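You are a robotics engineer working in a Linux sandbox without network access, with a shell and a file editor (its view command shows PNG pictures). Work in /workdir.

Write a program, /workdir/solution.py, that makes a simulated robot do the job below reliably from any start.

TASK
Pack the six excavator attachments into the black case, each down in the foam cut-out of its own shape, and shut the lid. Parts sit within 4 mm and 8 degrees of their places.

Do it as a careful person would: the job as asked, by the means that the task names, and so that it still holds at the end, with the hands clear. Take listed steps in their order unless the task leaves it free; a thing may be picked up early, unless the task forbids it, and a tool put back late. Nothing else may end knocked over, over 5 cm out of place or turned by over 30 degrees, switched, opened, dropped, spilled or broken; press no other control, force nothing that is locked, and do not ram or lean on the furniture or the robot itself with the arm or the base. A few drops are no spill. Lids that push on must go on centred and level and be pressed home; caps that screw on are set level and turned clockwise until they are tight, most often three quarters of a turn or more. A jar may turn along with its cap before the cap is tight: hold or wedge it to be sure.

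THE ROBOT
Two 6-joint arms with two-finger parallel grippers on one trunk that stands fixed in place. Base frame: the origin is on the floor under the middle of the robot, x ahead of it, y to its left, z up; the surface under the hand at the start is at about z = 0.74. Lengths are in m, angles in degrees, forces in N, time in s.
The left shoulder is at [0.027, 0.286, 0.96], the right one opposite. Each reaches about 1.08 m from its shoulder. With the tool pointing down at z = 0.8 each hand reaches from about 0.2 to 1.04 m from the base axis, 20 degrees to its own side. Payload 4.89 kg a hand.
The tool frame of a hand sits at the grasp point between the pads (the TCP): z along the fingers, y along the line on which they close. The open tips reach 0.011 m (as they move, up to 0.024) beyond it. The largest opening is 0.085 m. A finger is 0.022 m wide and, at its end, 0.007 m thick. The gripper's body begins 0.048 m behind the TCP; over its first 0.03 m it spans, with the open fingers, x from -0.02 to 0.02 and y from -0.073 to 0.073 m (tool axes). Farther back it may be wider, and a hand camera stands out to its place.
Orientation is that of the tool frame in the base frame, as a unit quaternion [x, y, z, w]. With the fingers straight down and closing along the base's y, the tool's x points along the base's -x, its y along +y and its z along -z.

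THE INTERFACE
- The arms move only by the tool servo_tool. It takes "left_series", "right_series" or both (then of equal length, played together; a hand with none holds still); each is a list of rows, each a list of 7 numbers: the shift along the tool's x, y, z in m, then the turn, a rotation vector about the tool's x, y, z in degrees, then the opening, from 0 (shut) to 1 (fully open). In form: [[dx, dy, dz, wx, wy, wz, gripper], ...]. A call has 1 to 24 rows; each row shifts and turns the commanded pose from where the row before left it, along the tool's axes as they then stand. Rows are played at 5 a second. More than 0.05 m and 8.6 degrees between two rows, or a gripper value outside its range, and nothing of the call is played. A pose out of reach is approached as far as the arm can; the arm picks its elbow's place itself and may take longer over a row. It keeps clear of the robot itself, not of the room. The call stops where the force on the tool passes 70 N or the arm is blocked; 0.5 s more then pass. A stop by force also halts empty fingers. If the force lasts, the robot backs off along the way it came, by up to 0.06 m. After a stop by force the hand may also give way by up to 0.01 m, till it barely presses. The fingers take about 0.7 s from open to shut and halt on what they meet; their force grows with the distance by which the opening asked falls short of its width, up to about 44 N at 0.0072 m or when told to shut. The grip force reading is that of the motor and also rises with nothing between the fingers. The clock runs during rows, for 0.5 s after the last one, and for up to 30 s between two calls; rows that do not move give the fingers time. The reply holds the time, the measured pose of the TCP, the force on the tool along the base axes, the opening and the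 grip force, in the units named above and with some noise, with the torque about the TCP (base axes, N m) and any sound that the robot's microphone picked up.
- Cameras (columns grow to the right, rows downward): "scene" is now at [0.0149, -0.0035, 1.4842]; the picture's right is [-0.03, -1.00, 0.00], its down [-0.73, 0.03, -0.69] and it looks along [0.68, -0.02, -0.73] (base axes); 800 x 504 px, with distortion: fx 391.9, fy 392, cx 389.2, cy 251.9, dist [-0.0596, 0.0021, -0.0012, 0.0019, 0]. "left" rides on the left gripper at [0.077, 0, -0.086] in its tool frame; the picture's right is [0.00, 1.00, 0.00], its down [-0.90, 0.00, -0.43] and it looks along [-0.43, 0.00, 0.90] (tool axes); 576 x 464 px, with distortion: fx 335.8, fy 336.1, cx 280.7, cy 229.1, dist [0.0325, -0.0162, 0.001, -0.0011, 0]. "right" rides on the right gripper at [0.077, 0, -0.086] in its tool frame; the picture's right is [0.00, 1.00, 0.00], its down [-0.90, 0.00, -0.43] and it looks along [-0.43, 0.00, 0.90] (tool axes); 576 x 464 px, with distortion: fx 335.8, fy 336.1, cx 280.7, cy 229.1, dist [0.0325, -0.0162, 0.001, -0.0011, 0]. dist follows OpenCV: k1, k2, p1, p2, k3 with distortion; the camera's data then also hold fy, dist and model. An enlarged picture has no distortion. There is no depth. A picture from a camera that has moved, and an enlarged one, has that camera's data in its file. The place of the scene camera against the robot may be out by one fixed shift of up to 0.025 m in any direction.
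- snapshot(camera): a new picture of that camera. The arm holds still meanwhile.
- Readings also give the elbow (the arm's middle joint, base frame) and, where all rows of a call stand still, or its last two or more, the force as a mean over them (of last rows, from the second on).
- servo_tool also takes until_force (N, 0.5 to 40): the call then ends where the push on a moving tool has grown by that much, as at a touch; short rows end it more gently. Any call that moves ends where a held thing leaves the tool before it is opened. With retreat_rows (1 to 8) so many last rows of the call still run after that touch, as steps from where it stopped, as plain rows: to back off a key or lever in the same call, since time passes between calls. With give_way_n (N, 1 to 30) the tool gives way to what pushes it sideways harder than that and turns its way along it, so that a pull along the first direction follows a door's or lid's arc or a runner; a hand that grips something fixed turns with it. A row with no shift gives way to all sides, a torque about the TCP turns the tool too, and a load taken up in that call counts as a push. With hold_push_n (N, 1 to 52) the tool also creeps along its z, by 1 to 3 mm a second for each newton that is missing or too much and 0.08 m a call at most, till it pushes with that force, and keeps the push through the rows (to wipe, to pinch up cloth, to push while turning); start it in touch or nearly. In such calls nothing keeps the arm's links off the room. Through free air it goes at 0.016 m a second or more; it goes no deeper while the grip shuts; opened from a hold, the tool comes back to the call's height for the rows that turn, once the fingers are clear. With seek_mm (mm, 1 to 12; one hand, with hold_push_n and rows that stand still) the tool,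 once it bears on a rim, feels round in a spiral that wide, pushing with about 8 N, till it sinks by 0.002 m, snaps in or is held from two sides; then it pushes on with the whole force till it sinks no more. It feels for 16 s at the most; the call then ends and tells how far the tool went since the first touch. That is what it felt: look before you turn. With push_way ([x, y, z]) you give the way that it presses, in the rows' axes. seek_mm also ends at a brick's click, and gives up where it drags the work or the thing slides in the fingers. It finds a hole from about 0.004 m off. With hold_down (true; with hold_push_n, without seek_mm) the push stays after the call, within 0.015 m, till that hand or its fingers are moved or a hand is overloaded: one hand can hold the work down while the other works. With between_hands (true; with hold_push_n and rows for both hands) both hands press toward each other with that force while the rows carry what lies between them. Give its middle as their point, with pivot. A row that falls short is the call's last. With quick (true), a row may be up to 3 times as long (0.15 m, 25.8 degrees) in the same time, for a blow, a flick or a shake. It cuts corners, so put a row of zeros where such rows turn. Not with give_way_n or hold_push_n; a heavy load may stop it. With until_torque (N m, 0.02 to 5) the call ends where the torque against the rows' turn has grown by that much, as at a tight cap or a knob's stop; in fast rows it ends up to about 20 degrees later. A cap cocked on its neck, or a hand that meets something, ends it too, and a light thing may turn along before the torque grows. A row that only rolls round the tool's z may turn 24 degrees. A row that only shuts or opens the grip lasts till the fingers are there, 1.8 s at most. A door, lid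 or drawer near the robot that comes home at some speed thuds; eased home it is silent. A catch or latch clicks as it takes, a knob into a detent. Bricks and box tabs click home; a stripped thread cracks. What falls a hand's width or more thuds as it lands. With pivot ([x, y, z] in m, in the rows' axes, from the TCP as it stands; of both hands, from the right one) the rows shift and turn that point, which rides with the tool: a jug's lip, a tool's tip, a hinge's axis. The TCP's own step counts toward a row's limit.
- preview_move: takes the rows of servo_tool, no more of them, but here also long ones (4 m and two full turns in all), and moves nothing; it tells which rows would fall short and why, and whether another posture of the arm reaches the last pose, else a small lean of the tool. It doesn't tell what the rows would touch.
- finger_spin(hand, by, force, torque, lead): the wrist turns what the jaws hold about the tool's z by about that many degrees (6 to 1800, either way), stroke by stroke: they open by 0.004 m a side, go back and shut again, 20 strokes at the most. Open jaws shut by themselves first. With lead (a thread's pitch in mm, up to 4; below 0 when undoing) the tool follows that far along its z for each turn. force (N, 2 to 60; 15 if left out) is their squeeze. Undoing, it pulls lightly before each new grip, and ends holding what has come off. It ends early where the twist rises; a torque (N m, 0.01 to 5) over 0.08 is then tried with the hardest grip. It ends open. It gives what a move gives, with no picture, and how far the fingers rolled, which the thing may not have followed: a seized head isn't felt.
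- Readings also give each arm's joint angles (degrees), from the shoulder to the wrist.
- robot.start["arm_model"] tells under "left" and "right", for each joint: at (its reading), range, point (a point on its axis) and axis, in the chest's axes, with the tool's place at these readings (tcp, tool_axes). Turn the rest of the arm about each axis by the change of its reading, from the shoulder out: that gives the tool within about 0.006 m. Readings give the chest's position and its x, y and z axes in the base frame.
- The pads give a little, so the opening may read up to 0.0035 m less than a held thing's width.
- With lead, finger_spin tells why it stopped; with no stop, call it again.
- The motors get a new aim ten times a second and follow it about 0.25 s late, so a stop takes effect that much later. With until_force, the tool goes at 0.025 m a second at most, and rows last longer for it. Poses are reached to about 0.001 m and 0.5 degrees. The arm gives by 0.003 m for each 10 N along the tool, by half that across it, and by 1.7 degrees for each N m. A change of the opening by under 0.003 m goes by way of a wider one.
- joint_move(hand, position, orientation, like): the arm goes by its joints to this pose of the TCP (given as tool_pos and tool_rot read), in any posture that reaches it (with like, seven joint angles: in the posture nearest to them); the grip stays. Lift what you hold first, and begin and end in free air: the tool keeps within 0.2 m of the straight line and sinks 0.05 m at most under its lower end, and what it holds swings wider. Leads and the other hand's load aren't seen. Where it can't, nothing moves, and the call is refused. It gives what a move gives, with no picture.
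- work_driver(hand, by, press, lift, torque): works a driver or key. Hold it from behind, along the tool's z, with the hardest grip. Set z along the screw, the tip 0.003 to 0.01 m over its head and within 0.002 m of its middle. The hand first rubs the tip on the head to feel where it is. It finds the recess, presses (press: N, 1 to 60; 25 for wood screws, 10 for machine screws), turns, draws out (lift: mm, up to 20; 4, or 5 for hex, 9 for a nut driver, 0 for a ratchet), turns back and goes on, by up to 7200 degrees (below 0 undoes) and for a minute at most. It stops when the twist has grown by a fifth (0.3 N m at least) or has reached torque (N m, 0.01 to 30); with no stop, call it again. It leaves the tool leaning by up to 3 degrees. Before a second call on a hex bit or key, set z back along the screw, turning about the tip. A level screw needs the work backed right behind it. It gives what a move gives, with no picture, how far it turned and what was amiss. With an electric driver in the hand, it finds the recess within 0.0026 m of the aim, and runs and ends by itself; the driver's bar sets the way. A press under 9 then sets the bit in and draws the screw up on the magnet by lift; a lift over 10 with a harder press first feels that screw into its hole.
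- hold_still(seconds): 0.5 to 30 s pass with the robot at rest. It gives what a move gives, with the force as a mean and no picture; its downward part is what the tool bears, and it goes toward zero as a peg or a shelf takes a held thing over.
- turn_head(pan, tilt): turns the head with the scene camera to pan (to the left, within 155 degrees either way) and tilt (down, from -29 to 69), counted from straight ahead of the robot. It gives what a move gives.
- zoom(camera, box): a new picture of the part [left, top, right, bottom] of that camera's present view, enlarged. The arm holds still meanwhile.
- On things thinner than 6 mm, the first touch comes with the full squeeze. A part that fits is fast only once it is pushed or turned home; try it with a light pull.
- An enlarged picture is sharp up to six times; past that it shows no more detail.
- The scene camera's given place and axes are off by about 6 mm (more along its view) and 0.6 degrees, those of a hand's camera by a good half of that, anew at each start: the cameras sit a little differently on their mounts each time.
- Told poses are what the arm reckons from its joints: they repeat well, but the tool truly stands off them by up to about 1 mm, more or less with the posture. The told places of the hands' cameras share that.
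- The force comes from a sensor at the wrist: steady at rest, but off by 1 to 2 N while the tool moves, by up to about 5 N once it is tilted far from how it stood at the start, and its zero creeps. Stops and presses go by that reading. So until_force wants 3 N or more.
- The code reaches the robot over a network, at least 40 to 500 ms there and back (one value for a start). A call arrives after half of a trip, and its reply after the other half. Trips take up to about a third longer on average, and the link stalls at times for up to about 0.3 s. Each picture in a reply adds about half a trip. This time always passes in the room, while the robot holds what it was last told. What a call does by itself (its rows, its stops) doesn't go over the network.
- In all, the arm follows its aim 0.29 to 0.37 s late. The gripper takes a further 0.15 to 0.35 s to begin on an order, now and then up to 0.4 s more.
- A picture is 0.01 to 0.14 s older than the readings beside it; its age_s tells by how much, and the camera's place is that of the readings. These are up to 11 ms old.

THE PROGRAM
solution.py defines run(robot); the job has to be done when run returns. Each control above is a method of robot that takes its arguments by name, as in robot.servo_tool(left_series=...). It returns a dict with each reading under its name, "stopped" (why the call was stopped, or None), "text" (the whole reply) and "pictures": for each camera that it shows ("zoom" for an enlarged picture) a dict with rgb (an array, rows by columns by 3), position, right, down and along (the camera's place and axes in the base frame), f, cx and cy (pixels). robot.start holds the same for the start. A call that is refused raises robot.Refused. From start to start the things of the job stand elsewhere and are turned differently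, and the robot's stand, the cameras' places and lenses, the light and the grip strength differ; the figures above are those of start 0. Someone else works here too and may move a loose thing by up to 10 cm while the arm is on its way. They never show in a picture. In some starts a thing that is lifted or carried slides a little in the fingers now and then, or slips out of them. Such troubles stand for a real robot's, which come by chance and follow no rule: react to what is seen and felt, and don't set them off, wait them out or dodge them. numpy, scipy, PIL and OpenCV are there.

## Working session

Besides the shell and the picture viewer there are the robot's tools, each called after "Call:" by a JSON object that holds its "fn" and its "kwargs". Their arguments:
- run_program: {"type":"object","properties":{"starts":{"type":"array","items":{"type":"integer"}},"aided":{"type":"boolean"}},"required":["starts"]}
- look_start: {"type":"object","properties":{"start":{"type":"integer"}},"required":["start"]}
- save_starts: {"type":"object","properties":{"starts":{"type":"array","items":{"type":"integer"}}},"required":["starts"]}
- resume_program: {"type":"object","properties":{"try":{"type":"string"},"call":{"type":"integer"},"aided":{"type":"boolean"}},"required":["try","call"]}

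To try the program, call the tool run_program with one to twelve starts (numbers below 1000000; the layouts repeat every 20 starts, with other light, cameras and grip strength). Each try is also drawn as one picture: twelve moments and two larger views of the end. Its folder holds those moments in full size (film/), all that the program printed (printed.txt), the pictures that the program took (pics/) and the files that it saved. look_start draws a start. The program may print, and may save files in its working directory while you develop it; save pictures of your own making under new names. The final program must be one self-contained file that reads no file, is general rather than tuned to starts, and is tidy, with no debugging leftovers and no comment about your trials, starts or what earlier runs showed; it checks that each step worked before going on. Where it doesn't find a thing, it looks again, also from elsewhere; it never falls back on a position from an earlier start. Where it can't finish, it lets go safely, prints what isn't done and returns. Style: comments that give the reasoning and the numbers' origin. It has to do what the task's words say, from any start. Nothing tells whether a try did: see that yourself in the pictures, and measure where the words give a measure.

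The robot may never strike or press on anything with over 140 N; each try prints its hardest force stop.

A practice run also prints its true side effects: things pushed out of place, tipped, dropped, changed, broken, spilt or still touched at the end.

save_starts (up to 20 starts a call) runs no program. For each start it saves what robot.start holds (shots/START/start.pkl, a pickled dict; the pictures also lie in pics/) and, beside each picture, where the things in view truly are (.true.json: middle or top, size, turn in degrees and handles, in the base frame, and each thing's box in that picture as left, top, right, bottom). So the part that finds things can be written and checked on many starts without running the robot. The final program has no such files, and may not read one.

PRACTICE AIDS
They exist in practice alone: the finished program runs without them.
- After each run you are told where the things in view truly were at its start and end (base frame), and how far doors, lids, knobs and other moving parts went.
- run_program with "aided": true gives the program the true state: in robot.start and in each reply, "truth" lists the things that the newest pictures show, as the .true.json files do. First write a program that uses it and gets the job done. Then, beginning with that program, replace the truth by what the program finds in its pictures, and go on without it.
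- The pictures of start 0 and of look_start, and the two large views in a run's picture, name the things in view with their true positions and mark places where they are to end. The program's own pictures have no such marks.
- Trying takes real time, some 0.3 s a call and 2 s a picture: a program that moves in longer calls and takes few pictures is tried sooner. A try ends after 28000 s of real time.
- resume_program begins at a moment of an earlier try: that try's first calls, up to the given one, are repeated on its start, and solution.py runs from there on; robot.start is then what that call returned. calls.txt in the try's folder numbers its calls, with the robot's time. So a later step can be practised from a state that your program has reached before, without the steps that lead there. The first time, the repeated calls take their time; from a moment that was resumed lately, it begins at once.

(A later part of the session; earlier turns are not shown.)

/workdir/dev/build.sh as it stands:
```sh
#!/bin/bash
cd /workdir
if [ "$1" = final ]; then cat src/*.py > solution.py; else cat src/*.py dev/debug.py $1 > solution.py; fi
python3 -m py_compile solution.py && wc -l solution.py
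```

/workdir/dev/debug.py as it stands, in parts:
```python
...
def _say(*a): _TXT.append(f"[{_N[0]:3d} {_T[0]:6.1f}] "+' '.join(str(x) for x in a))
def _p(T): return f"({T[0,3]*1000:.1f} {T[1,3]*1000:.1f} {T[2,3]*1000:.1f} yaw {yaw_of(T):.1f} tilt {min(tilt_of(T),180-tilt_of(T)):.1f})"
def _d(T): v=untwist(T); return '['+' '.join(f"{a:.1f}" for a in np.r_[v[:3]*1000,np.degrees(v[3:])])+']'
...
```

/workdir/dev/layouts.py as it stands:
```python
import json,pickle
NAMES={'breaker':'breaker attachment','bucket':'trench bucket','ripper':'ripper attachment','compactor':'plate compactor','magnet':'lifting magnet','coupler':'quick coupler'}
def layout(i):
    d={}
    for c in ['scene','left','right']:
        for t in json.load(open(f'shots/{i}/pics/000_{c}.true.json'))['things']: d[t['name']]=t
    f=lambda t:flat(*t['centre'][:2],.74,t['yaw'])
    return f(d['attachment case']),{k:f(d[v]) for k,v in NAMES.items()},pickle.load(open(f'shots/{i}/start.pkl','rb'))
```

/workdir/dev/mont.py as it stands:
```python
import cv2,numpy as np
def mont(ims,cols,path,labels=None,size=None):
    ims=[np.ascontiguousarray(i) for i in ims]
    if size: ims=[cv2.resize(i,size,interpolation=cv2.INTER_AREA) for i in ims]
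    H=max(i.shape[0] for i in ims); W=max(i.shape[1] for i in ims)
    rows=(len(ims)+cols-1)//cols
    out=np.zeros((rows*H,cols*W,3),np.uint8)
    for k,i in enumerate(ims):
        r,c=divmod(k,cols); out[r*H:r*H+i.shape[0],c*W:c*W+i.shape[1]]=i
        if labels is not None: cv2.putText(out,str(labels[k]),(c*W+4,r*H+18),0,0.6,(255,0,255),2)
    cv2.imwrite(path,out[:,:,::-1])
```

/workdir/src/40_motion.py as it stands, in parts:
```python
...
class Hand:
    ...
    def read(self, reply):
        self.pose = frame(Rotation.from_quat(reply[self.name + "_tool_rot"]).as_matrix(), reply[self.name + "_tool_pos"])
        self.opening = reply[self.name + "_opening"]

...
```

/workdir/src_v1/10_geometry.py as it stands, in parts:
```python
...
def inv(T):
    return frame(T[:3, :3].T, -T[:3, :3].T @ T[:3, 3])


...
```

```bash
cd /workdir && sed -n 290,530p src/50_job.py
```

```text
        places, to_place = self.rate(part, self.case @ part.seat, False)
        moves = [best(places, to_pick + to_place, False)]
        if relay and moves[0].cost > to_pick.min() + (own + to_place).min() + RELAY_COST:
            for spot in self.spots(part):
                tools, at_spot = self.rate(part, spot, True)
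                moves.append(best(tools, to_pick + at_spot + RELAY_COST + (own + at_spot + to_place).min(), True))
        move = min(moves, key=lambda m: m.cost)
        return move if np.isfinite(move.cost) else None

    # -------------------------------------------------------------- one part

    def take(self, part):
        """Grips the part. It may have been moved meanwhile, so it is found anew from just above."""
        seen_by = None
        for _ in range(6):
            move = self.choose(part)
            if move is None:
                raise Setback(f"no hand has room to take the {part.name} to its place")
            hand, above = move.hand, move.pick @ shift(z=-STAND_OFF)
            distance, angle = apart(hand.pose, above)
            self.make_way(hand)
            if abs(hand.asked - move.grip.width * MM - REACH_IN) > 1 * MM:
                hand.fingers(move.grip.width * MM + REACH_IN)
            hand.travel(above, self.space(hand))
            if seen_by is hand and distance < 0.03 and angle < 15:
                break
            view, seen_by = hand.look(), hand
            near = self.where.pop(part.name)[:2, 3]
            for other in PARTS:
                find = other.name not in self.packed and self.sight(view, other, near, 0.2)
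                if find and (other is part or find.likeness > 0.75):
                    self.where[other.name] = find.pose
            if part.name not in self.where:
                raise Setback(f"the {part.name} is not where it was")
        else:
            raise Setback(f"the {part.name} keeps changing its place")
        pose = self.where[part.name]
        if hand.move(move.pick, until_force=6):
            result = fit(hand.look(), part.shape, pose, spread((3, 3, 0.7), (0.5, 0.5, 3)), 3 * MM, self.things(part))
            if result.support > 0.5 and apart(result.pose, pose)[0] < 3 * MM:
                hand.fingers(0.0)
                # The pads give by up to 3.5 mm.
                if -5 * MM < hand.opening - move.grip.width * MM < 2.5 * MM:
                    self.trodden.append(self.where.pop(part.name)[:2, 3])
                    return move
                self.failures[part.name, hand.name, move.grip] += 0.5
                hand.fingers(move.grip.width * MM + REACH_IN)
        hand.move(above)
        raise Setback(f"the {part.name} could not be gripped")

    def hold_in(self, view, hand, part, held):
        """The part's pose in the tool. It can slide between the pads and swing about the line through them."""
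        pads = hand.pose @ shift(z=tip_reach(hand.opening) - 6 * MM)

        def trial(pose, change=np.eye(4)):
            return fit(view, part.shape, pads @ change @ inv(pads) @ pose, spread((3, 0.7, 2), (0.7, 4, 2)), 3 * MM,
                       self.things(), pads)
        best = trial(hand.pose @ held)
        if best.support < 0.7:
            changes = [shift(x * MM, 0, z * MM) @ turn("y", swing)
                       for x, z, swing in itertools.product((-10, -5, 0, 5, 10), (-5, 0, 5), range(-24, 25, 8))]
            changes += [turn("z", yaw) for yaw in (-8, -4, 4, 8)]
            best = trial(max((trial(hand.pose @ held, change) for change in changes), key=lambda f: f.support).pose)
        if best.support < 0.55:
            raise Setback(f"the {part.name} does not sit in the fingers as it was taken")
        return inv(hand.pose) @ best.pose

    def bring(self, hand, part, held, goal):
        """Carries the part to just over the goal, no higher than the things around it ask for."""
        space = self.space(hand, load=(held, part.shape))
        tools = np.array([shift(z=lift) @ goal @ inv(held) for lift in np.arange(0.026, 0.08, 0.004)])
        hand.travel(tools[np.argmax(np.minimum(space.room(tools), 0.014))], space, 0.014, 0.03)

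    def insert(self, part, move):
        """Lowers the held part into its cut-out. Part and foam are measured in one picture, so that
        the errors of the arm and of the camera's place drop out."""
        hand, held = move.hand, move.held
        seat = inv(self.case) @ move.place @ held
        self.bring(hand, part, held, self.case @ seat)
        over = shift(z=(FOAM - FLOOR + 5) * MM)
        # If it lands on the foam, it is tried again a little to each side.
        offsets = [(0, 0), (0, 0), (1, 0), (-1, 0), (0, 1), (0, -1)]
        for _ in range(12):
            view = hand.look()
            held = self.hold_in(view, hand, part, held)
            goal = self.follow_case(view, self.things() + [(hand.pose @ held, part.shape)]) @ seat
            tool = goal @ shift(*np.array(offsets[0]) * 1.2 * MM) @ inv(held)
            fingers, rest, spare, _ = self.space(hand).gaps([tool, over @ tool])
            if fingers.min() < -2 * MM or rest.min() < 3 * MM or spare.min() < 1 * MM:
                raise Setback(f"the {part.name} has slid too far in the fingers")
            distance, angle = apart(hand.pose, over @ tool)
            if not hand.move(over @ tool, 0.01):
                break
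            if distance > 4 * MM or angle > 3:
                continue
            # Rows of 1.5 mm keep the push small: the arm stops 0.3 s late.
            hand.move(shift(z=-1.5 * MM) @ tool, 1.5 * MM, until_force=5)
            if (hand.pose @ held)[2, 3] - goal[2, 3] < 4 * MM or not hand.holding():
                return
            hand.move(over @ tool, 0.01)
            offsets.pop(0)
            if not offsets:
                break
        raise Setback(f"the {part.name} does not go into its cut-out")

    def set_down(self, hand, part, held, goal):
        """Lowers the part at the goal until it touches, and lets go; where it is, if there is no way there."""
        try:
            self.bring(hand, part, held, goal)
            self.where[part.name] = goal
        except Setback:
            pass
        if hand.holding():
            foot = carry(hand.pose @ held, part.shape.corners)[:, 2].min()
            hand.move(shift(z=self.table_z - foot - 2 * MM) @ hand.aim, 2 * MM, until_force=5)
        else:
            self.where.pop(part.name, None)
        self.release(hand)

    def release(self, hand):
        if hand.holding():
            hand.fingers(hand.opening + 2 * MM + LET_GO)
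        hand.move(shift(z=0.04) @ hand.aim, 0.015)

    def pack(self, part):
        """One move of a part: into its cut-out, or to a better spot."""
        move = self.take(part)
        hand, origin = move.hand, move.pick @ move.held
        try:
            if not hand.move(shift(z=0.02) @ hand.aim, 0.01) or not hand.holding():
                raise Setback(f"the {part.name} could not be lifted")
            if move.relay:
                return self.set_down(hand, part, move.held, move.place @ move.held)
            self.insert(part, move)
        except Setback:
            if not hand.holding():
                self.release(hand)
                raise Setback(f"the {part.name} slipped out") from None
            self.failures[part.name, hand.name, move.grip] += 1
            self.set_down(hand, part, move.held, origin)
            raise
        self.release(hand)
        view = hand.look()
        case = self.follow_case(view, self.things() + [(self.case @ part.seat, part.shape)])
        if not self.seated(view, case, part):
            raise Setback(f"the {part.name} is not down in its cut-out")
        self.packed.add(part.name)

    def pack_all(self):
        """Packs the parts in their order, which leaves the fingers most room. One that gives trouble
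        waits until the others have had their turn."""
        turns, unsure = Counter(), False
        while sum(turns.values()) < 24:
            waiting = [part for part in PARTS if part.name not in self.packed]
            try:
                if unsure or not waiting:
                    turns["review"] += 0.5
                    self.review()
                    unsure = False
                    if len(self.packed) == len(PARTS):
                        return
                    continue
                part = min(waiting, key=lambda p: turns[p.name])
                turns[part.name] += 1
                if self.lost():
                    self.search()
                if part.name in self.where:
                    self.pack(part)
            except Setback as setback:
                print("Setback:", setback)
                unsure = bool(self.lost()) or "case" in str(setback)
        raise Setback("the tries are used up")

    # -------------------------------------------------------------- the lid

    def lid_sweeps(self):
        """The sweeps that an arm can make, the plainest first."""
        kinds = [(0, lean, first, swivel) for lean in (35, 31, 42) for first in (0, 20, 35) for swivel in (0, 25, -25)]
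        kinds += [(edge, lean, first, -edge * swivel) for lean in (45, 38, 55) for first in (0, -15, 15)
                  for swivel in (55, 40) for edge in (1, -1)]
        obstacles = self.obstacles(None, lid=False)
        for kind in kinds:
            sweep, openings = lid_sweep(self.case, self.lid, *kind)
            found = []
            for hand, flip in itertools.product(self.hands, (0, 180)):
                tools = sweep @ turn("z", flip)
                path = np.r_[[tools[0] @ shift(z=-0.045)], tools]
                fingers, rest, spare, roll = Space(hand.arm, obstacles, openings[-1]).gaps(path)
                if spare.min() > 0.01 and rest.min() > 9 * MM and fingers.min() > -3 * MM:
                    found.append((np.abs(roll).max() / 900 - spare.min(), hand, tools))
            if found:
                yield (*min(found, key=lambda f: f[0])[1:], openings)

    def measure_lid(self):
        for view in self.all_case_views():
            angle, support = lid_angle(view, self.case, np.arange(0, LID_OPEN + 1, 2.5))
            if support > 0.55:
                self.lid = angle
                return
        raise Setback("the lid could not be seen")

    def shut_lid(self):
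        for _ in range(3):
            hand, tools, openings = next(self.lid_sweeps(), (None,) * 3)
            if hand is None:
                raise Setback("no hand can follow the lid")
            self.make_way(hand)
            hand.fingers(openings[0])
            hand.travel(tools[0] @ shift(z=-0.045), self.space(hand))
            if hand.move(tools[0], until_force=6) and hand.play(tools[1:], openings[1:], until_force=20):
                self.lid = 0.0
            hand.fingers(FULL_OPENING)
            hand.move(hand.aim @ shift(z=-0.05))
            self.measure_lid()
            if self.lid < 60:
                return


def run(robot):
    job = Job(robot)
    try:
        job.survey()
        job.pack_all()
        job.shut_lid()
    except Setback as setback:
        print("Stopped:", setback)
    for hand in job.hands:
        try:
            job.rest(hand)
        except Setback as setback:
            print("Stopped:", setback)
    undone = [f"the {part.name} is not packed" for part in PARTS if part.name not in job.packed]
    undone += ["the lid is not shut"] * bool(job.lid > 1.5)
    print("Not done: " + "; ".join(undone) if undone else "All six parts are packed and the lid is shut.")
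```

```bash
cd /workdir && cat dev/debug.py dev/lib.py dev/t4.py dev/tr.sh
```

```text
# ================================================================== development harness
import pickle as _pk, time as _tm, traceback as _tb
_NAMES={'breaker':'breaker attachment','bucket':'trench bucket','ripper':'ripper attachment','compactor':'plate compactor','magnet':'lifting magnet','coupler':'quick coupler'}
_LOG=[]; _TXT=[]; _TRUTH={}; _T=[0.0]; _VIEWS=[]; _N=[0]
def _say(*a): _TXT.append(f"[{_N[0]:3d} {_T[0]:6.1f}] "+' '.join(str(x) for x in a))
def _p(T): return f"({T[0,3]*1000:.1f} {T[1,3]*1000:.1f} {T[2,3]*1000:.1f} yaw {yaw_of(T):.1f} tilt {min(tilt_of(T),180-tilt_of(T)):.1f})"
def _d(T): v=untwist(T); return '['+' '.join(f"{a:.1f}" for a in np.r_[v[:3]*1000,np.degrees(v[3:])])+']'
class _Robot:
    def __init__(s,r): s.r=r; s.start=r.start; s.Refused=r.Refused
    def __getattr__(s,n):
        f=getattr(s.r,n)
        def g(**k):
            r=f(**k); _N[0]+=1; _T[0]=r.get('t',_T[0])
            for t in r.get('truth') or []:
                if isinstance(t,dict): _TRUTH[t['name']]=t
            if n=='servo_tool':
                h='left' if 'left_series' in k else 'right'
                extra=[l for l in r['text'].split('\n') if 'heard' in l]
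                _say('   servo',h,len(k[h+'_series']),'uf',k.get('until_force'),'pos',r[h+'_tool_pos'],'F',r[h+'_ft_force'],'op',r[h+'_opening'],r[h+'_grip_force'],str(r['stopped'] or '')[:75],extra or '')
                _LOG.append(('servo',_N[0],k,r['text']))
            return r
        return g
_vi=View.__init__
def _view_init(self,picture,camera,own=()):
    _vi(self,picture,camera,own); self.id=len(_VIEWS); self.fits=[]
    _VIEWS.append(dict(call=_N[0],pic={k:v for k,v in picture.items() if k!='rgb'},png=cv2.imencode('.png',picture['rgb'])[1],cam=camera.name,fix=camera.fix,
        tool=own[0][0] if own else None,opening=_JOB[0].hands[HANDS.index(camera.name)].opening if own else None,truth=dict(_TRUTH),fits=self.fits,
        case=_JOB[0].case,where=dict(_JOB[0].where),packed=set(_JOB[0].packed)))
    _say('view',self.id,camera.name)
View.__init__=_view_init
_fit=fit
def fit(view,shape,guess,*a,**k):
    r=_fit(view,shape,guess,*a,**k)
    name=next((p.name for p in PARTS if p.shape is shape),'lid' if shape is LID else 'foam')
    view.fits.append((name,guess,r.pose,r.support,r.seen))
    import sys; who=sys._getframe(1).f_code.co_name
    if who not in('<listcomp>','<genexpr>','find_part'): _say('  fit',who,name,f"sup {r.support:.2f} n {r.seen}",_p(r.pose),'moved',_d(inv(guess)@r.pose))
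    return r
def _truth(name):
    t=_TRUTH.get(_NAMES.get(name,name)); return t and (t['centre'],t.get('yaw'),t.get('tilt'),t.get('now'))
def _wrap(cls,name,after):
    f=getattr(cls,name)
    def g(self,*a,**k):
        r=f(self,*a,**k); after(self,r,*a); return r
    setattr(cls,name,g)
_wrap(Job,'survey',lambda s,r:_say('SURVEY case',_p(s.case),_truth('attachment case'),[_d(c.fix) for c in(s.hands[0].camera,s.hands[1].camera,s.head)],{k:_p(v) for k,v in s.where.items()}))
_wrap(Job,'sight',lambda s,r,v,p,*a:r and _say('  sight',v.id,p.name,_p(r.pose),f"{r.likeness:.2f}/{r.support:.2f}",_truth(p.name)))
_wrap(Job,'choose',lambda s,r,p,*a:_say('CHOOSE',p.name,r and (r.hand.name,p.grips.index(r.grip) if r.grip in p.grips else r.grip,round(r.cost,1),_p(r.pick),_p(r.place))))
_wrap(Job,'hold_in',lambda s,r,v,h,p,held:_say('  hold change',_d(r@inv(held))))
_wrap(Job,'insert',lambda s,r,p,m:_say('INSERTED',p.name,'tool z',round(m.hand.pose[2,3]*1000,1),'nominal',round(m.place[2,3]*1000,1)))
_wrap(Job,'seated',lambda s,r,v,p:_say('SEATED',p.name,r,_truth(p.name),'goal',_p(s.case@p.seat)))
_JOB=[None]; _ji=Job.__init__
def _job_init(self,robot): _JOB[0]=self; _ji(self,robot)
Job.__init__=_job_init
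_print=print
def print(*a): _say('PRINT',*a); _print(f"[{_N[0]}]",*a)
_run=run
def run(robot):
    t=_tm.time()
    try: _run(_Robot(robot))
    except Exception: _say(_tb.format_exc()); _print(_tb.format_exc()[-900:])
    open('trace.txt','w').write('\n'.join(_TXT)); _pk.dump(dict(views=_VIEWS,log=_LOG),open('views.pkl','wb'))
    _print('real',round(_tm.time()-t),'cpu',round(_tm.process_time()))
import glob,time,pickle,re,json,sys
for f in sorted(glob.glob('src/*.py'))+['dev/layouts.py','dev/mont.py']: exec(open(f).read())
class R: pass
def setup(i):
    case,P,s=layout(i%20); r=R(); r.start=s; j=Job(r); j.case=case; j.where=dict(P)
    for h in j.hands: h.pose=h.aim=flat(0.42,0.56*h.side,.74+HIGH,-45*h.side)@DOWN
    return j
def load(run): return pickle.load(open(f'runs/{run}/views.pkl','rb'))
def val(text,key): return np.array(json.loads(re.search(re.escape(key)+r': (\[.*\])',text).group(1)))
def reading(d,n,h):
    t=[l for l in d['log'] if l[1]==n][0][3]
    return frame(Rotation.from_quat(val(t,h+'_tool_rot')).as_matrix(),val(t,h+'_tool_pos')),val(t,h+'_joint angles'),val(t,h+'_elbow'),t
def mkview(v,cams=None):
    pic=dict(v['pic'],rgb=cv2.imdecode(v['png'],1)); c=R(); c.fix=v['fix']; c.name=v['cam']
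    return View(pic,c,[(v['tool'],finger_shape(v['opening']))] if v['tool'] is not None else [])
def overlay(view,items,im=None):
    im=view.rgb.copy() if im is None else im
    for pose,shape,col in items:
        pts=visible_edges(view.pose[:3,3],shape,pose,view.own)[0]
        px,ok=view.pixels(carry(inv(view.pose)@pose,pts))
        for p in px[ok]: cv2.circle(im,tuple(np.round(p).astype(int)),1,col,-1) if im.shape[1]>700 else im.__setitem__((int(round(p[1])),int(round(p[0]))),col)
    return im
PART={p.name:p for p in PARTS}
exec(open('dev/lib.py').read())
def distractors(i):
    d={}
    for c in ['scene','left','right']:
        for t in json.load(open(f'shots/{i}/pics/000_{c}.true.json'))['things']: d[t['name']]=t
    return d
for i in map(int,sys.argv[1:]) if len(sys.argv)>1 else range(20):
    j=setup(i); out=[]; t0=time.time(); todo=list(PARTS); n=0; tr=0
    while todo and n<14:
        part=todo.pop(0); n+=1
        m=j.choose(part)
        if m is None: out.append(part.name[:4]+':NONE'); todo.append(part); continue
        h=m.hand; h.opening=m.grip.width*MM+REACH_IN; t1=time.time()
        a=j.space(h).route(h.aim,m.pick@shift(z=-STAND_OFF),0.02)
        j.trodden.append(j.where.pop(part.name)[:2,3])
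        h.opening=m.grip.width*MM; sp=j.space(h,None,(m.held,part.shape))
        tools=np.array([shift(z=l)@m.place for l in np.arange(0.026,0.08,0.004)]); g=tools[np.argmax(np.minimum(sp.room(tools),0.014))]
        b=sp.route(shift(z=.02)@m.pick,g,0.014)
        if m.relay: j.where[part.name]=m.place@m.held; todo.append(part)
        else: j.packed.add(part.name)
        h.opening+=LET_GO
        c=j.space(h).route(shift(z=.04)@m.place,h.aim,0.03); tr=max(tr,time.time()-t1)
        out.append(f"{part.name[:4]}{'>R' if m.relay else ''}:{h.name[0]}{part.grips.index(m.grip)} l{180-tilt_of(m.pick):.0f} c{m.cost:.0f} "+'/'.join('X' if q is None else str(len(q)) for q in(a,b,c))+(f" z{(b[:,2].max()-m.pick[2,3])*1000:.0f}" if b is not None else ''))
    sw=list(itertools.islice(j.lid_sweeps(),1)); rt=sw and j.space(sw[0][0]).route(sw[0][0].aim,sw[0][1][0]@shift(z=-.045),.02)
    print(i,'|'.join(out),'lid',sw and (sw[0][0].name,round(180-tilt_of(sw[0][1][0])),None if rt is None else len(rt)),round(time.time()-t0),round(tr,1),flush=True)
#!/bin/bash
awk -v a=$2 -v b=$3 '{s=substr($0,2,3)+0; if(s>=a&&s<=b)print}' /workdir/runs/$1/trace.txt | cut -c1-${4:-190}
```

```bash
cd /workdir && python3 - <<'E'
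s=open('dev/debug.py').read()
s=s.replace("""extra=[l for l in r['text'].split('\\n') if 'heard' in l]""","""extra=[l[:110] for l in r['text'].split('\\n') if 'heard' in l or 'leant' in l or 'out of reach' in l]""")
s=s.replace("if who not in('<listcomp>','<genexpr>','find_part'):","if who not in('<listcomp>','<genexpr>','find_part','trial'):")
s=s.replace("lambda s,r,v,p:_say('SEATED'","lambda s,r,v,c,p:_say('SEATED'")
s=s.replace("round(r.cost,1),_p(r.pick),_p(r.place))","round(r.cost,1),_p(r.pick),_p(r.place),r.relay)")
s=s.replace("_say('  hold change',_d(r@inv(held))))","_say('  hold change',_d(r@inv(held)),'n',len(v.fits),'sup',round(max(f[3] for f in v.fits),2)))\n_wrap(Job,'follow_case',lambda s,r,v,b:_say('  follow',_d(inv(s.case)@r),'n',sum(f[0]=='foam' for f in v.fits),'sup',round(max(f[3] for f in v.fits if f[0]=='foam'),2)))")
open('dev/debug.py','w').write(s)
E
dev/build.sh; cat dev/layouts.py; ls runs
```

```text
1536 solution.py
import json,pickle
NAMES={'breaker':'breaker attachment','bucket':'trench bucket','ripper':'ripper attachment','compactor':'plate compactor','magnet':'lifting magnet','coupler':'quick coupler'}
def layout(i):
    d={}
    for c in ['scene','left','right']:
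        for t in json.load(open(f'shots/{i}/pics/000_{c}.true.json'))['things']: d[t['name']]=t
    f=lambda t:flat(*t['centre'][:2],.74,t['yaw'])
    return f(d['attachment case']),{k:f(d[v]) for k,v in NAMES.items()},pickle.load(open(f'shots/{i}/start.pkl','rb'))
002_start6
003_start6
004_start6
005_start20
005_start21
005_start22
005_start23
005_start24
005_start25
005_start26
005_start27
005_start28
005_start29
006_start6
007_start0
007_start2
007_start3
007_start4
007_start5
007_start9
```

Call:
{"fn": "run_program", "kwargs": {"starts": [2,9,7,8], "aided": true}}

```text
start 2: the program ran to its end; ended at 426 s after 188 calls; force stops 0; side effects: none; picture: runs/008_start2/film.png
truly, at the start (base frame, m): attachment case middle [0.761, -0.056, 0.756], turned 171.0 degrees; breaker attachment middle [0.594, 0.173, 0.756], turned -63.0 degrees; trench bucket middle [0.766, -0.291, 0.757], turned -126.0 degrees; ripper attachment middle [0.552, -0.269, 0.756], turned -163.0 degrees; plate compactor middle [0.638, -0.402, 0.763], turned 35.0 degrees; lifting magnet middle [0.532, 0.331, 0.762], turned 0.0 degrees; quick coupler middle [0.716, 0.197, 0.756], turned 134.0 degrees; attachment case lid middle [0.737, -0.21, 0.874], turned to 100.0 degrees (shut 0.0, open 100.0); cross screwdriver middle [0.76, 0.564, 0.841], turned -90.0 degrees
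truly, at the end (base frame, m): attachment case middle [0.761, -0.056, 0.756], turned 171.0 degrees; breaker attachment middle [0.813, -0.117, 0.768], turned 171.0 degrees; lifting magnet middle [0.731, 0.004, 0.774], turned -10.0 degrees; quick coupler middle [0.657, 0.007, 0.768], turned -99.0 degrees; blue elbow middle [0.565, 0.564, 0.766], turned -90.0 degrees; relief valve middle [0.57, 0.606, 0.767], turned -90.0 degrees; pressure gauge middle [0.57, 0.652, 0.766], turned -90.0 degrees; electric cross screwdriver middle [0.759, 0.648, 0.899], turned -90.0 degrees; red elbow middle [0.565, 0.696, 0.766], turned -90.0 degrees; fitting block middle [0.57, 0.63, 0.751], turned -90.0 degrees; cross screwdriver middle [0.76, 0.564, 0.841], turned -90.0 degrees
truly, parts that move: attachment case lid turns from 0 (shut) to 100 (open) degrees: 100 at the start, -0 to 100 on the way, -0 at the end; way bar (green end pushed in: it drives in; red: o slides from -5 (shut) to 5 (open) mm: 5 at the start, 5 to 5 on the way, 5 at the end; electric cross screwdriver shaft turns from 0 (shut) to 360 (open) degrees: 0 at the start, 0 to 0 on the way, 0 at the end
[188] All six parts are packed and the lid is shut.
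real 474 cpu 27

start 9: the program ran to its end; ended at 618 s after 251 calls; force stops 0; side effects: none; picture: runs/008_start9/film.png
truly, at the start (base frame, m): attachment case middle [0.699, 0.153, 0.756], turned -64.0 degrees; breaker attachment middle [0.79, 0.469, 0.756], turned -67.0 degrees; trench bucket middle [0.686, -0.097, 0.757], turned -84.0 degrees; ripper attachment middle [0.59, -0.112, 0.756], turned -100.0 degrees; plate compactor middle [0.651, -0.256, 0.763], turned -77.0 degrees; lifting magnet middle [0.63, 0.403, 0.762], turned 79.0 degrees; quick coupler middle [0.645, 0.506, 0.756], turned 69.0 degrees; attachment case lid middle [0.838, 0.222, 0.874], turned to 100.0 degrees (shut 0.0, open 100.0); cross screwdriver middle [0.76, 0.714, 0.841], turned -90.0 degrees; blue elbow middle [0.565, 0.714, 0.766], turned -90.0 degrees; relief valve middle [0.57, 0.756, 0.767], turned -90.0 degrees
truly, at the end (base frame, m): attachment case middle [0.699, 0.153, 0.756], turned -64.0 degrees; breaker attachment middle [0.719, 0.23, 0.768], turned -64.0 degrees; trench bucket middle [0.778, 0.103, 0.769], turned -64.0 degrees; ripper attachment middle [0.59, -0.112, 0.756], turned -100.0 degrees; plate compactor middle [0.647, 0.158, 0.775], turned 26.0 degrees; lifting magnet middle [0.668, 0.093, 0.774], turned 77.0 degrees; quick coupler middle [0.708, 0.03, 0.768], turned 26.0 degrees; blue elbow middle [0.565, 0.714, 0.766], turned -90.0 degrees
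truly, parts that move: attachment case lid turns from 0 (shut) to 100 (open) degrees: 100 at the start, 100 to 100 on the way, 100 at the end; way bar (green end pushed in: it drives in; red: o slides from -5 (shut) to 5 (open) mm: 5 at the start, 5 to 5 on the way, 5 at the end
[68] Setback: the bucket slipped out
[75] Setback: the ripper is not where it was
[150] Setback: the ripper is not where it was
[160] Setback: the ripper is not where it was
[170] Setback: the ripper is not where it was
[180] Setback: the ripper is not where it was
[190] Setback: the ripper is not where it was
[200] Setback: the ripper is not where it was
[210] Setback: the ripper is not where it was
[220] Setback: the ripper is not where it was
[230] Setback: the ripper is not where it was
[240] Setback: the ripper is not where it was
[250] Setback: the ripper is not where it was
[250] Stopped: the tries are used up
[251] Not done: the ripper is not packed; the lid is not shut
real 615 cpu 37

start 7: the program ran to its end; ended at 429 s after 210 calls; force stops 0; side effects: none; picture: runs/008_start7/film.png
truly, at the start (base frame, m): attachment case middle [0.729, -0.063, 0.756], turned -175.0 degrees; breaker attachment middle [0.743, 0.222, 0.756], turned -107.0 degrees; trench bucket middle [0.732, -0.279, 0.757], turned 174.0 degrees; ripper attachment middle [0.556, -0.262, 0.756], turned -92.0 degrees; plate compactor middle [0.615, -0.431, 0.763], turned 70.0 degrees; lifting magnet middle [0.571, 0.172, 0.762], turned 94.0 degrees; quick coupler middle [0.559, 0.347, 0.756], turned -162.0 degrees; attachment case lid middle [0.741, -0.218, 0.874], turned to 100.0 degrees (shut 0.0, open 100.0)
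truly, at the end (base frame, m): attachment case middle [0.729, -0.063, 0.756], turned -175.0 degrees; breaker attachment middle [0.793, -0.111, 0.768], turned -175.0 degrees; ripper attachment middle [0.82, -0.016, 0.768], turned -85.0 degrees; lifting magnet middle [0.686, -0.012, 0.774], turned 70.0 degrees; quick coupler middle [0.611, -0.026, 0.768], turned -85.0 degrees; blue elbow middle [0.565, 0.564, 0.766], turned -90.0 degrees; relief valve middle [0.57, 0.606, 0.767], turned -90.0 degrees; pressure gauge middle [0.57, 0.652, 0.766], turned -90.0 degrees; electric cross screwdriver middle [0.759, 0.648, 0.899], turned -90.0 degrees; red elbow middle [0.565, 0.696, 0.766], turned -90.0 degrees; fitting block middle [0.57, 0.63, 0.751], turned -90.0 degrees; cross screwdriver middle [0.76, 0.564, 0.841], turned -90.0 degrees
truly, parts that move: attachment case lid turns from 0 (shut) to 100 (open) degrees: 100 at the start, -0 to 100 on the way, -0 at the end; way bar (green end pushed in: it drives in; red: o slides from -5 (shut) to 5 (open) mm: 5 at the start, 5 to 5 on the way, 5 at the end; electric cross screwdriver shaft turns from 0 (shut) to 360 (open) degrees: 0 at the start, 0 to 0 on the way, 0 at the end
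[32] Setback: the compactor slipped out
[210] All six parts are packed and the lid is shut.
real 496 cpu 28

start 8: the program ran to its end; ended at 503 s after 242 calls; force stops 0; side effects: none; picture: runs/008_start8/film.png
truly, at the start (base frame, m): attachment case middle [0.72, 0.071, 0.756], turned 169.0 degrees; breaker attachment middle [0.754, 0.314, 0.756], turned -42.0 degrees; trench bucket middle [0.72, -0.167, 0.757], turned 146.0 degrees; ripper attachment middle [0.678, -0.292, 0.756], turned -163.0 degrees; plate compactor middle [0.554, -0.291, 0.763], turned 23.0 degrees; lifting magnet middle [0.608, 0.33, 0.762], turned 123.0 degrees; quick coupler middle [0.55, 0.466, 0.756], turned 178.0 degrees; attachment case lid middle [0.692, -0.082, 0.874], turned to 100.0 degrees (shut 0.0, open 100.0)
truly, at the end (base frame, m): attachment case middle [0.72, 0.071, 0.756], turned 169.0 degrees; breaker attachment middle [0.77, 0.008, 0.768], turned 169.0 degrees; lifting magnet middle [0.693, 0.132, 0.774], turned 113.0 degrees; quick coupler middle [0.616, 0.137, 0.768], turned -101.0 degrees; blue elbow middle [0.565, 0.664, 0.766], turned -90.0 degrees; relief valve middle [0.57, 0.706, 0.767], turned -90.0 degrees
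truly, parts that move: attachment case lid turns from 0 (shut) to 100 (open) degrees: 100 at the start, -0 to 100 on the way, -0 at the end; way bar (green end pushed in: it drives in; red: o slides from -5 (shut) to 5 (open) mm: 5 at the start, 5 to 5 on the way, 5 at the end
[132] Setback: the magnet slipped out
[148] Setback: the compactor slipped out
[242] All six parts are packed and the lid is shut.
real 551 cpu 35
```

```bash
cd /workdir && dev/tr.sh 008_start9 56 100 230
```

```text
[ 56  133.1]    servo left 16 uf 5 pos [0.7125, 0.2437, 0.7947] F [0.4, 0.2, -1.6] op 0.0341 43.2 stopped in row 16 (left hand): the force on the tool changed by as much as  
[ 56  133.1] INSERTED breaker tool z 794.7 nominal 794.5
[ 57  135.2]    servo left 4 uf None pos [0.7125, 0.2437, 0.7947] F [-1.1, 0.8, 0.6] op 0.0424 0.1  
[ 58  137.0]    servo left 4 uf None pos [0.7123, 0.2436, 0.8347] F [-0.5, 0.5, 0.1] op 0.0424 0.0  
[ 59  137.0] view 18 left
[ 59  137.0]   follow [-0.1 -0.6 0.2 0.1 -0.0 0.1] n 1 sup 0.83
[ 59  137.0]   fit seated breaker sup 0.93 n 655 (719.3 229.5 753.4 yaw -64.1 tilt 0.6) moved [-0.5 -0.1 0.9 -0.5 0.5 -0.2]
[ 59  137.0] SEATED breaker True ([0.719, 0.23, 0.768], -64.0, 0, None) goal (720.3 229.2 752.3 yaw -63.9 tilt 0.0)
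[ 59  137.0] CHOOSE bucket ('left', 0, np.float64(2.7), '(685.4 -81.4 779.1 yaw 94.8 tilt 0.1)', '(772.1 116.5 791.3 yaw 116.1 tilt 0.0)', False)
[ 60  140.0]    servo left 4 uf None pos [0.7122, 0.2436, 0.8346] F [-0.9, 0.2, 0.1] op 0.0724 0.1  
[ 61  143.0]    servo left 10 uf None pos [0.6832, -0.0813, 0.8328] F [-0.6, -0.7, 0.5] op 0.0724 0.0  
[ 62  143.0] view 19 left
[ 62  143.0]   sight 19 bucket (687.4 -97.4 740.1 yaw -84.6 tilt 0.1) 0.92/0.78 ([0.686, -0.097, 0.757], -84.0, 0, None)
[ 62  143.0]   sight 19 ripper (591.3 -113.0 740.1 yaw -99.9 tilt 0.1) 0.77/0.79 ([0.59, -0.112, 0.756], -100.0, 0, None)
[ 62  143.0] CHOOSE bucket ('left', 0, np.float64(1.2), '(685.8 -82.0 779.1 yaw 95.4 tilt 0.1)', '(772.1 116.5 791.3 yaw 116.1 tilt 0.0)', False)
[ 63  145.5]    servo left 2 uf None pos [0.6864, -0.082, 0.834] F [-0.1, 0.1, 0.2] op 0.0724 0.0  
[ 64  149.0]    servo left 3 uf 6 pos [0.6863, -0.082, 0.779] F [-0.2, 0.4, 0.6] op 0.0724 0.2  
[ 65  149.0] view 20 left
[ 65  149.0]   fit take bucket sup 0.81 n 427 (687.5 -97.1 740.3 yaw -84.4 tilt 0.3) moved [-0.3 0.1 0.2 0.2 0.1 0.2]
[ 66  151.8]    servo left 4 uf None pos [0.6862, -0.082, 0.7792] F [-0.4, 0.1, 0.6] op 0.0584 43.0  
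[ 67  154.6]    servo left 4 uf None pos [0.6863, -0.0819, 0.799] F [-0.9, -0.2, -0.6] op 0.0 35.4 stopped in row 4 (left hand): the held thing left the tool; the commanded p 
[ 68  156.5]    servo left 4 uf None pos [0.6862, -0.0818, 0.8393] F [-0.3, 0.2, 0.3] op 0.0 35.4  
[ 68  156.5] PRINT Setback: the bucket slipped out
[ 69  159.3]    servo left 8 uf None pos [0.7212, 0.1844, 1.0266] F [-0.5, -0.4, 0.4] op 0.0 34.9  
[ 70  159.3] view 21 left
[ 70  159.3]   fit find_case foam sup 0.91 n 945 (699.8 152.4 739.9 yaw -63.9 tilt 0.0) moved [1.8 1.2 -0.2 -0.0 -0.0 -0.0]
[ 70  159.3]   fit find_case foam sup 0.11 n 746 (649.5 265.2 731.4 yaw -72.8 tilt 0.5) moved [-1.5 -3.1 -8.7 0.2 0.5 3.0]
[ 70  159.3]   fit find_case foam sup 0.08 n 604 (564.5 273.8 730.0 yaw -84.9 tilt 0.1) moved [5.3 -5.0 -10.1 0.1 -0.0 -1.0]
[ 70  159.3]   fit seated compactor sup 0.82 n 725 (647.8 158.1 753.9 yaw 26.3 tilt 0.8) moved [0.8 1.0 1.8 0.0 0.8 0.1]
[ 70  159.3] SEATED compactor True ([0.647, 0.158, 0.775], 26.0, 0, None) goal (647.5 156.9 752.3 yaw 26.1 tilt 0.0)
[ 70  159.3]   fit seated breaker sup 0.83 n 688 (718.9 228.5 752.3 yaw -64.2 tilt 2.4) moved [-0.1 -1.4 0.3 -2.4 0.4 -0.3]
[ 70  159.3] SEATED breaker True ([0.719, 0.23, 0.768], -64.0, 0, None) goal (720.2 229.1 752.3 yaw -63.9 tilt 0.0)
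[ 70  159.3]   fit seated bucket sup 0.47 n 397 (778.3 104.3 750.2 yaw -63.4 tilt 3.7) moved [-1.9 0.2 -2.0 -3.6 -0.7 0.5]
[ 70  159.3] SEATED bucket False ([0.687, -0.097, 0.757], -84.0, 0, None) goal (779.0 102.5 752.3 yaw -63.9 tilt 0.0)
[ 71  159.3] view 22 scene
[ 71  159.3]   sight 22 bucket (687.4 -97.5 740.2 yaw -85.9 tilt 0.0) 0.86/0.76 ([0.687, -0.097, 0.757], -84.0, 0, None)
[ 71  159.3] CHOOSE ripper ('right', 0, np.float64(3.6), '(601.6 -81.3 782.6 yaw 80.1 tilt 5.0)', '(591.2 210.5 794.8 yaw -153.9 tilt 5.0)', False)
[ 72  165.3]    servo left 12 uf None pos [0.4222, 0.5618, 1.1508] F [-0.4, 0.0, -0.7] op 0.0 35.2  
[ 73  167.8]    servo right 4 uf None pos [0.4191, -0.5607, 1.1485] F [0.0, 0.6, 0.5] op 0.0536 0.1  
[ 74  172.9]    servo right 20 uf None pos [0.6033, -0.076, 0.8381] F [0.0, 0.2, 1.0] op 0.0536 0.0  
[ 75  172.9] view 23 right
[ 75  172.9]   sight 23 bucket (688.1 -98.1 740.4 yaw -84.8 tilt 0.1) 0.90/0.85 ([0.687, -0.097, 0.757], -84.0, 0, None)
[ 75  172.9] PRINT Setback: the ripper is not where it was
[ 76  179.9]    servo right 24 uf None pos [0.6537, 0.0948, 0.9723] F [-0.5, -0.2, 1.1] op 0.0536 0.0  
[ 77  183.2]    servo right 11 uf None pos [0.6745, 0.1654, 1.0285] F [0.5, -0.1, 1.5] op 0.0536 0.0  
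[ 78  183.2] view 24 right
[ 78  183.2]   fit find_case foam sup 0.87 n 1036 (699.6 152.8 740.3 yaw -63.8 tilt 0.2) moved [1.4 1.4 0.3 0.1 -0.1 0.1]
[ 78  183.2]   fit find_case foam sup 0.16 n 816 (649.0 265.0 746.6 yaw -74.3 tilt 0.2) moved [-0.7 -0.6 6.5 -0.2 0.0 1.6]
[ 78  183.2]   fit find_case foam sup 0.12 n 892 (678.7 156.9 738.2 yaw -50.3 tilt 0.2) moved [0.7 6.0 -1.9 -0.0 -0.2 -2.4]
[ 78  183.2]   fit seated compactor sup 0.68 n 790 (647.3 158.1 753.9 yaw 26.3 tilt 0.9) moved [0.5 0.8 1.5 0.4 1.0 0.1]
[ 78  183.2] SEATED compactor True ([0.647, 0.158, 0.775], 26.0, 0, None) goal (647.3 157.2 752.3 yaw 26.2 tilt 0.0)
[ 78  183.2]   fit seated breaker sup 0.80 n 645 (720.2 229.1 753.1 yaw -64.1 tilt 0.2) moved [0.4 0.1 0.5 0.1 0.1 -0.3]
[ 78  183.2] SEATED breaker True ([0.719, 0.23, 0.768], -64.0, 0, None) goal (719.9 229.4 752.3 yaw -63.8 tilt 0.0)
[ 78  183.2]   fit seated ripper sup 0.25 n 614 (623.3 220.5 751.9 yaw 28.2 tilt 0.4) moved [0.2 -0.7 -0.4 0.3 0.5 2.0]
[ 78  183.2] SEATED ripper False ([0.59, -0.112, 0.756], -100.0, 0, None) goal (622.8 221.0 752.3 yaw 26.2 tilt 0.0)
[ 79  183.2] view 25 scene
[ 80  189.5]    servo right 18 uf None pos [0.4205, -0.5597, 1.1482] F [0.1, 1.0, 0.5] op 0.0536 0.1  
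[ 81  192.3]    servo left 8 uf None pos [0.6587, 0.3376, 1.1502] F [-0.6, -0.1, 0.0] op 0.0 35.1  
[ 82  192.3] view 26 left
[ 83  195.6]    servo left 8 uf None pos [0.4197, 0.5595, 1.1496] F [-0.1, -0.4, -0.3] op 0.0 35.3  
[ 84  199.2]    servo right 8 uf None pos [0.6596, -0.3411, 1.1508] F [0.4, 0.2, 0.2] op 0.0536 0.1  
[ 85  199.2] view 27 right
[ 85  199.2]   sight 27 ripper (592.2 -112.7 739.9 yaw -100.1 tilt 0.0) 0.84/0.66 ([0.59, -0.112, 0.756], -100.0, 0, None)
[ 85  199.2] CHOOSE coupler ('left', 0, np.float64(0.5), '(644.1 507.4 781.0 yaw 136.6 tilt 0.0)', '(707.8 33.7 793.3 yaw 95.1 tilt 0.0)', False)
[ 86  202.7]    servo right 8 uf None pos [0.4201, -0.5591, 1.1498] F [0.2, 0.5, 0.1] op 0.0536 0.1  
[ 87  205.3]    servo left 4 uf None pos [0.4193, 0.5596, 1.1495] F [0.0, 0.2, 0.2] op 0.064 0.2  
[ 88  208.7]    servo left 11 uf None pos [0.6432, 0.5069, 0.8355] F [-0.8, -0.1, 0.1] op 0.064 0.1  
[ 89  208.7] view 28 left
[ 89  208.7]   sight 28 coupler (645.8 504.9 739.4 yaw 68.3 tilt 0.3) 0.93/0.87 ([0.645, 0.506, 0.756], 69.0, 0, None)
[ 89  208.7] CHOOSE coupler ('left', 0, np.float64(-1.0), '(642.9 508.0 780.4 yaw 137.2 tilt 0.3)', '(707.8 33.7 793.3 yaw 95.1 tilt 0.0)', False)
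[ 90  211.1]    servo left 2 uf None pos [0.6418, 0.5079, 0.8353] F [-0.4, 0.6, 0.1] op 0.064 0.1  
[ 91  214.6]    servo left 3 uf 6 pos [0.6424, 0.5079, 0.7802] F [-0.6, 0.7, 0.6] op 0.064 0.0  
[ 92  214.6] view 29 left
[ 92  214.6]   fit take coupler sup 0.89 n 434 (645.7 505.0 739.6 yaw 68.5 tilt 0.2) moved [0.0 0.1 0.2 0.1 -0.1 0.2]
[ 93  217.6]    servo left 4 uf None pos [0.6424, 0.5079, 0.7804] F [-1.3, 0.7, 1.0] op 0.0501 43.4  
[ 94  219.5]    servo left 4 uf None pos [0.6423, 0.5081, 0.8001] F [-0.8, 0.0, -2.0] op 0.0501 43.9  
[ 95  222.4]    servo left 6 uf None pos [0.6694, 0.3999, 0.85] F [-0.4, 0.6, -2.1] op 0.0501 43.7  
[ 96  224.8]    servo left 7 uf None pos [0.6694, 0.2403, 0.8502] F [-0.3, 1.3, -1.7] op 0.0501 43.2  
[ 97  226.9]    servo left 5 uf None pos [0.7496, 0.1599, 0.8492] F [-1.1, 1.1, -0.9] op 0.0501 43.8  
[ 98  229.3]    servo left 7 uf None pos [0.7077, 0.0338, 0.8267] F [-0.3, 1.0, -1.3] op 0.0501 43.9  
[ 99  229.3] view 30 left
[ 99  229.3]   hold change [-0.1 0.4 -0.7 0.3 0.1 -0.1] n 1 sup 0.82
[ 99  229.3]   follow [0.7 0.3 -0.0 0.0 -0.0 -0.1] n 1 sup 0.81
[100  231.6]    servo left 3 uf None pos [0.7079, 0.0331, 0.8128] F [0.0, 0.4, -0.6] op 0.0501 43.4  
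```

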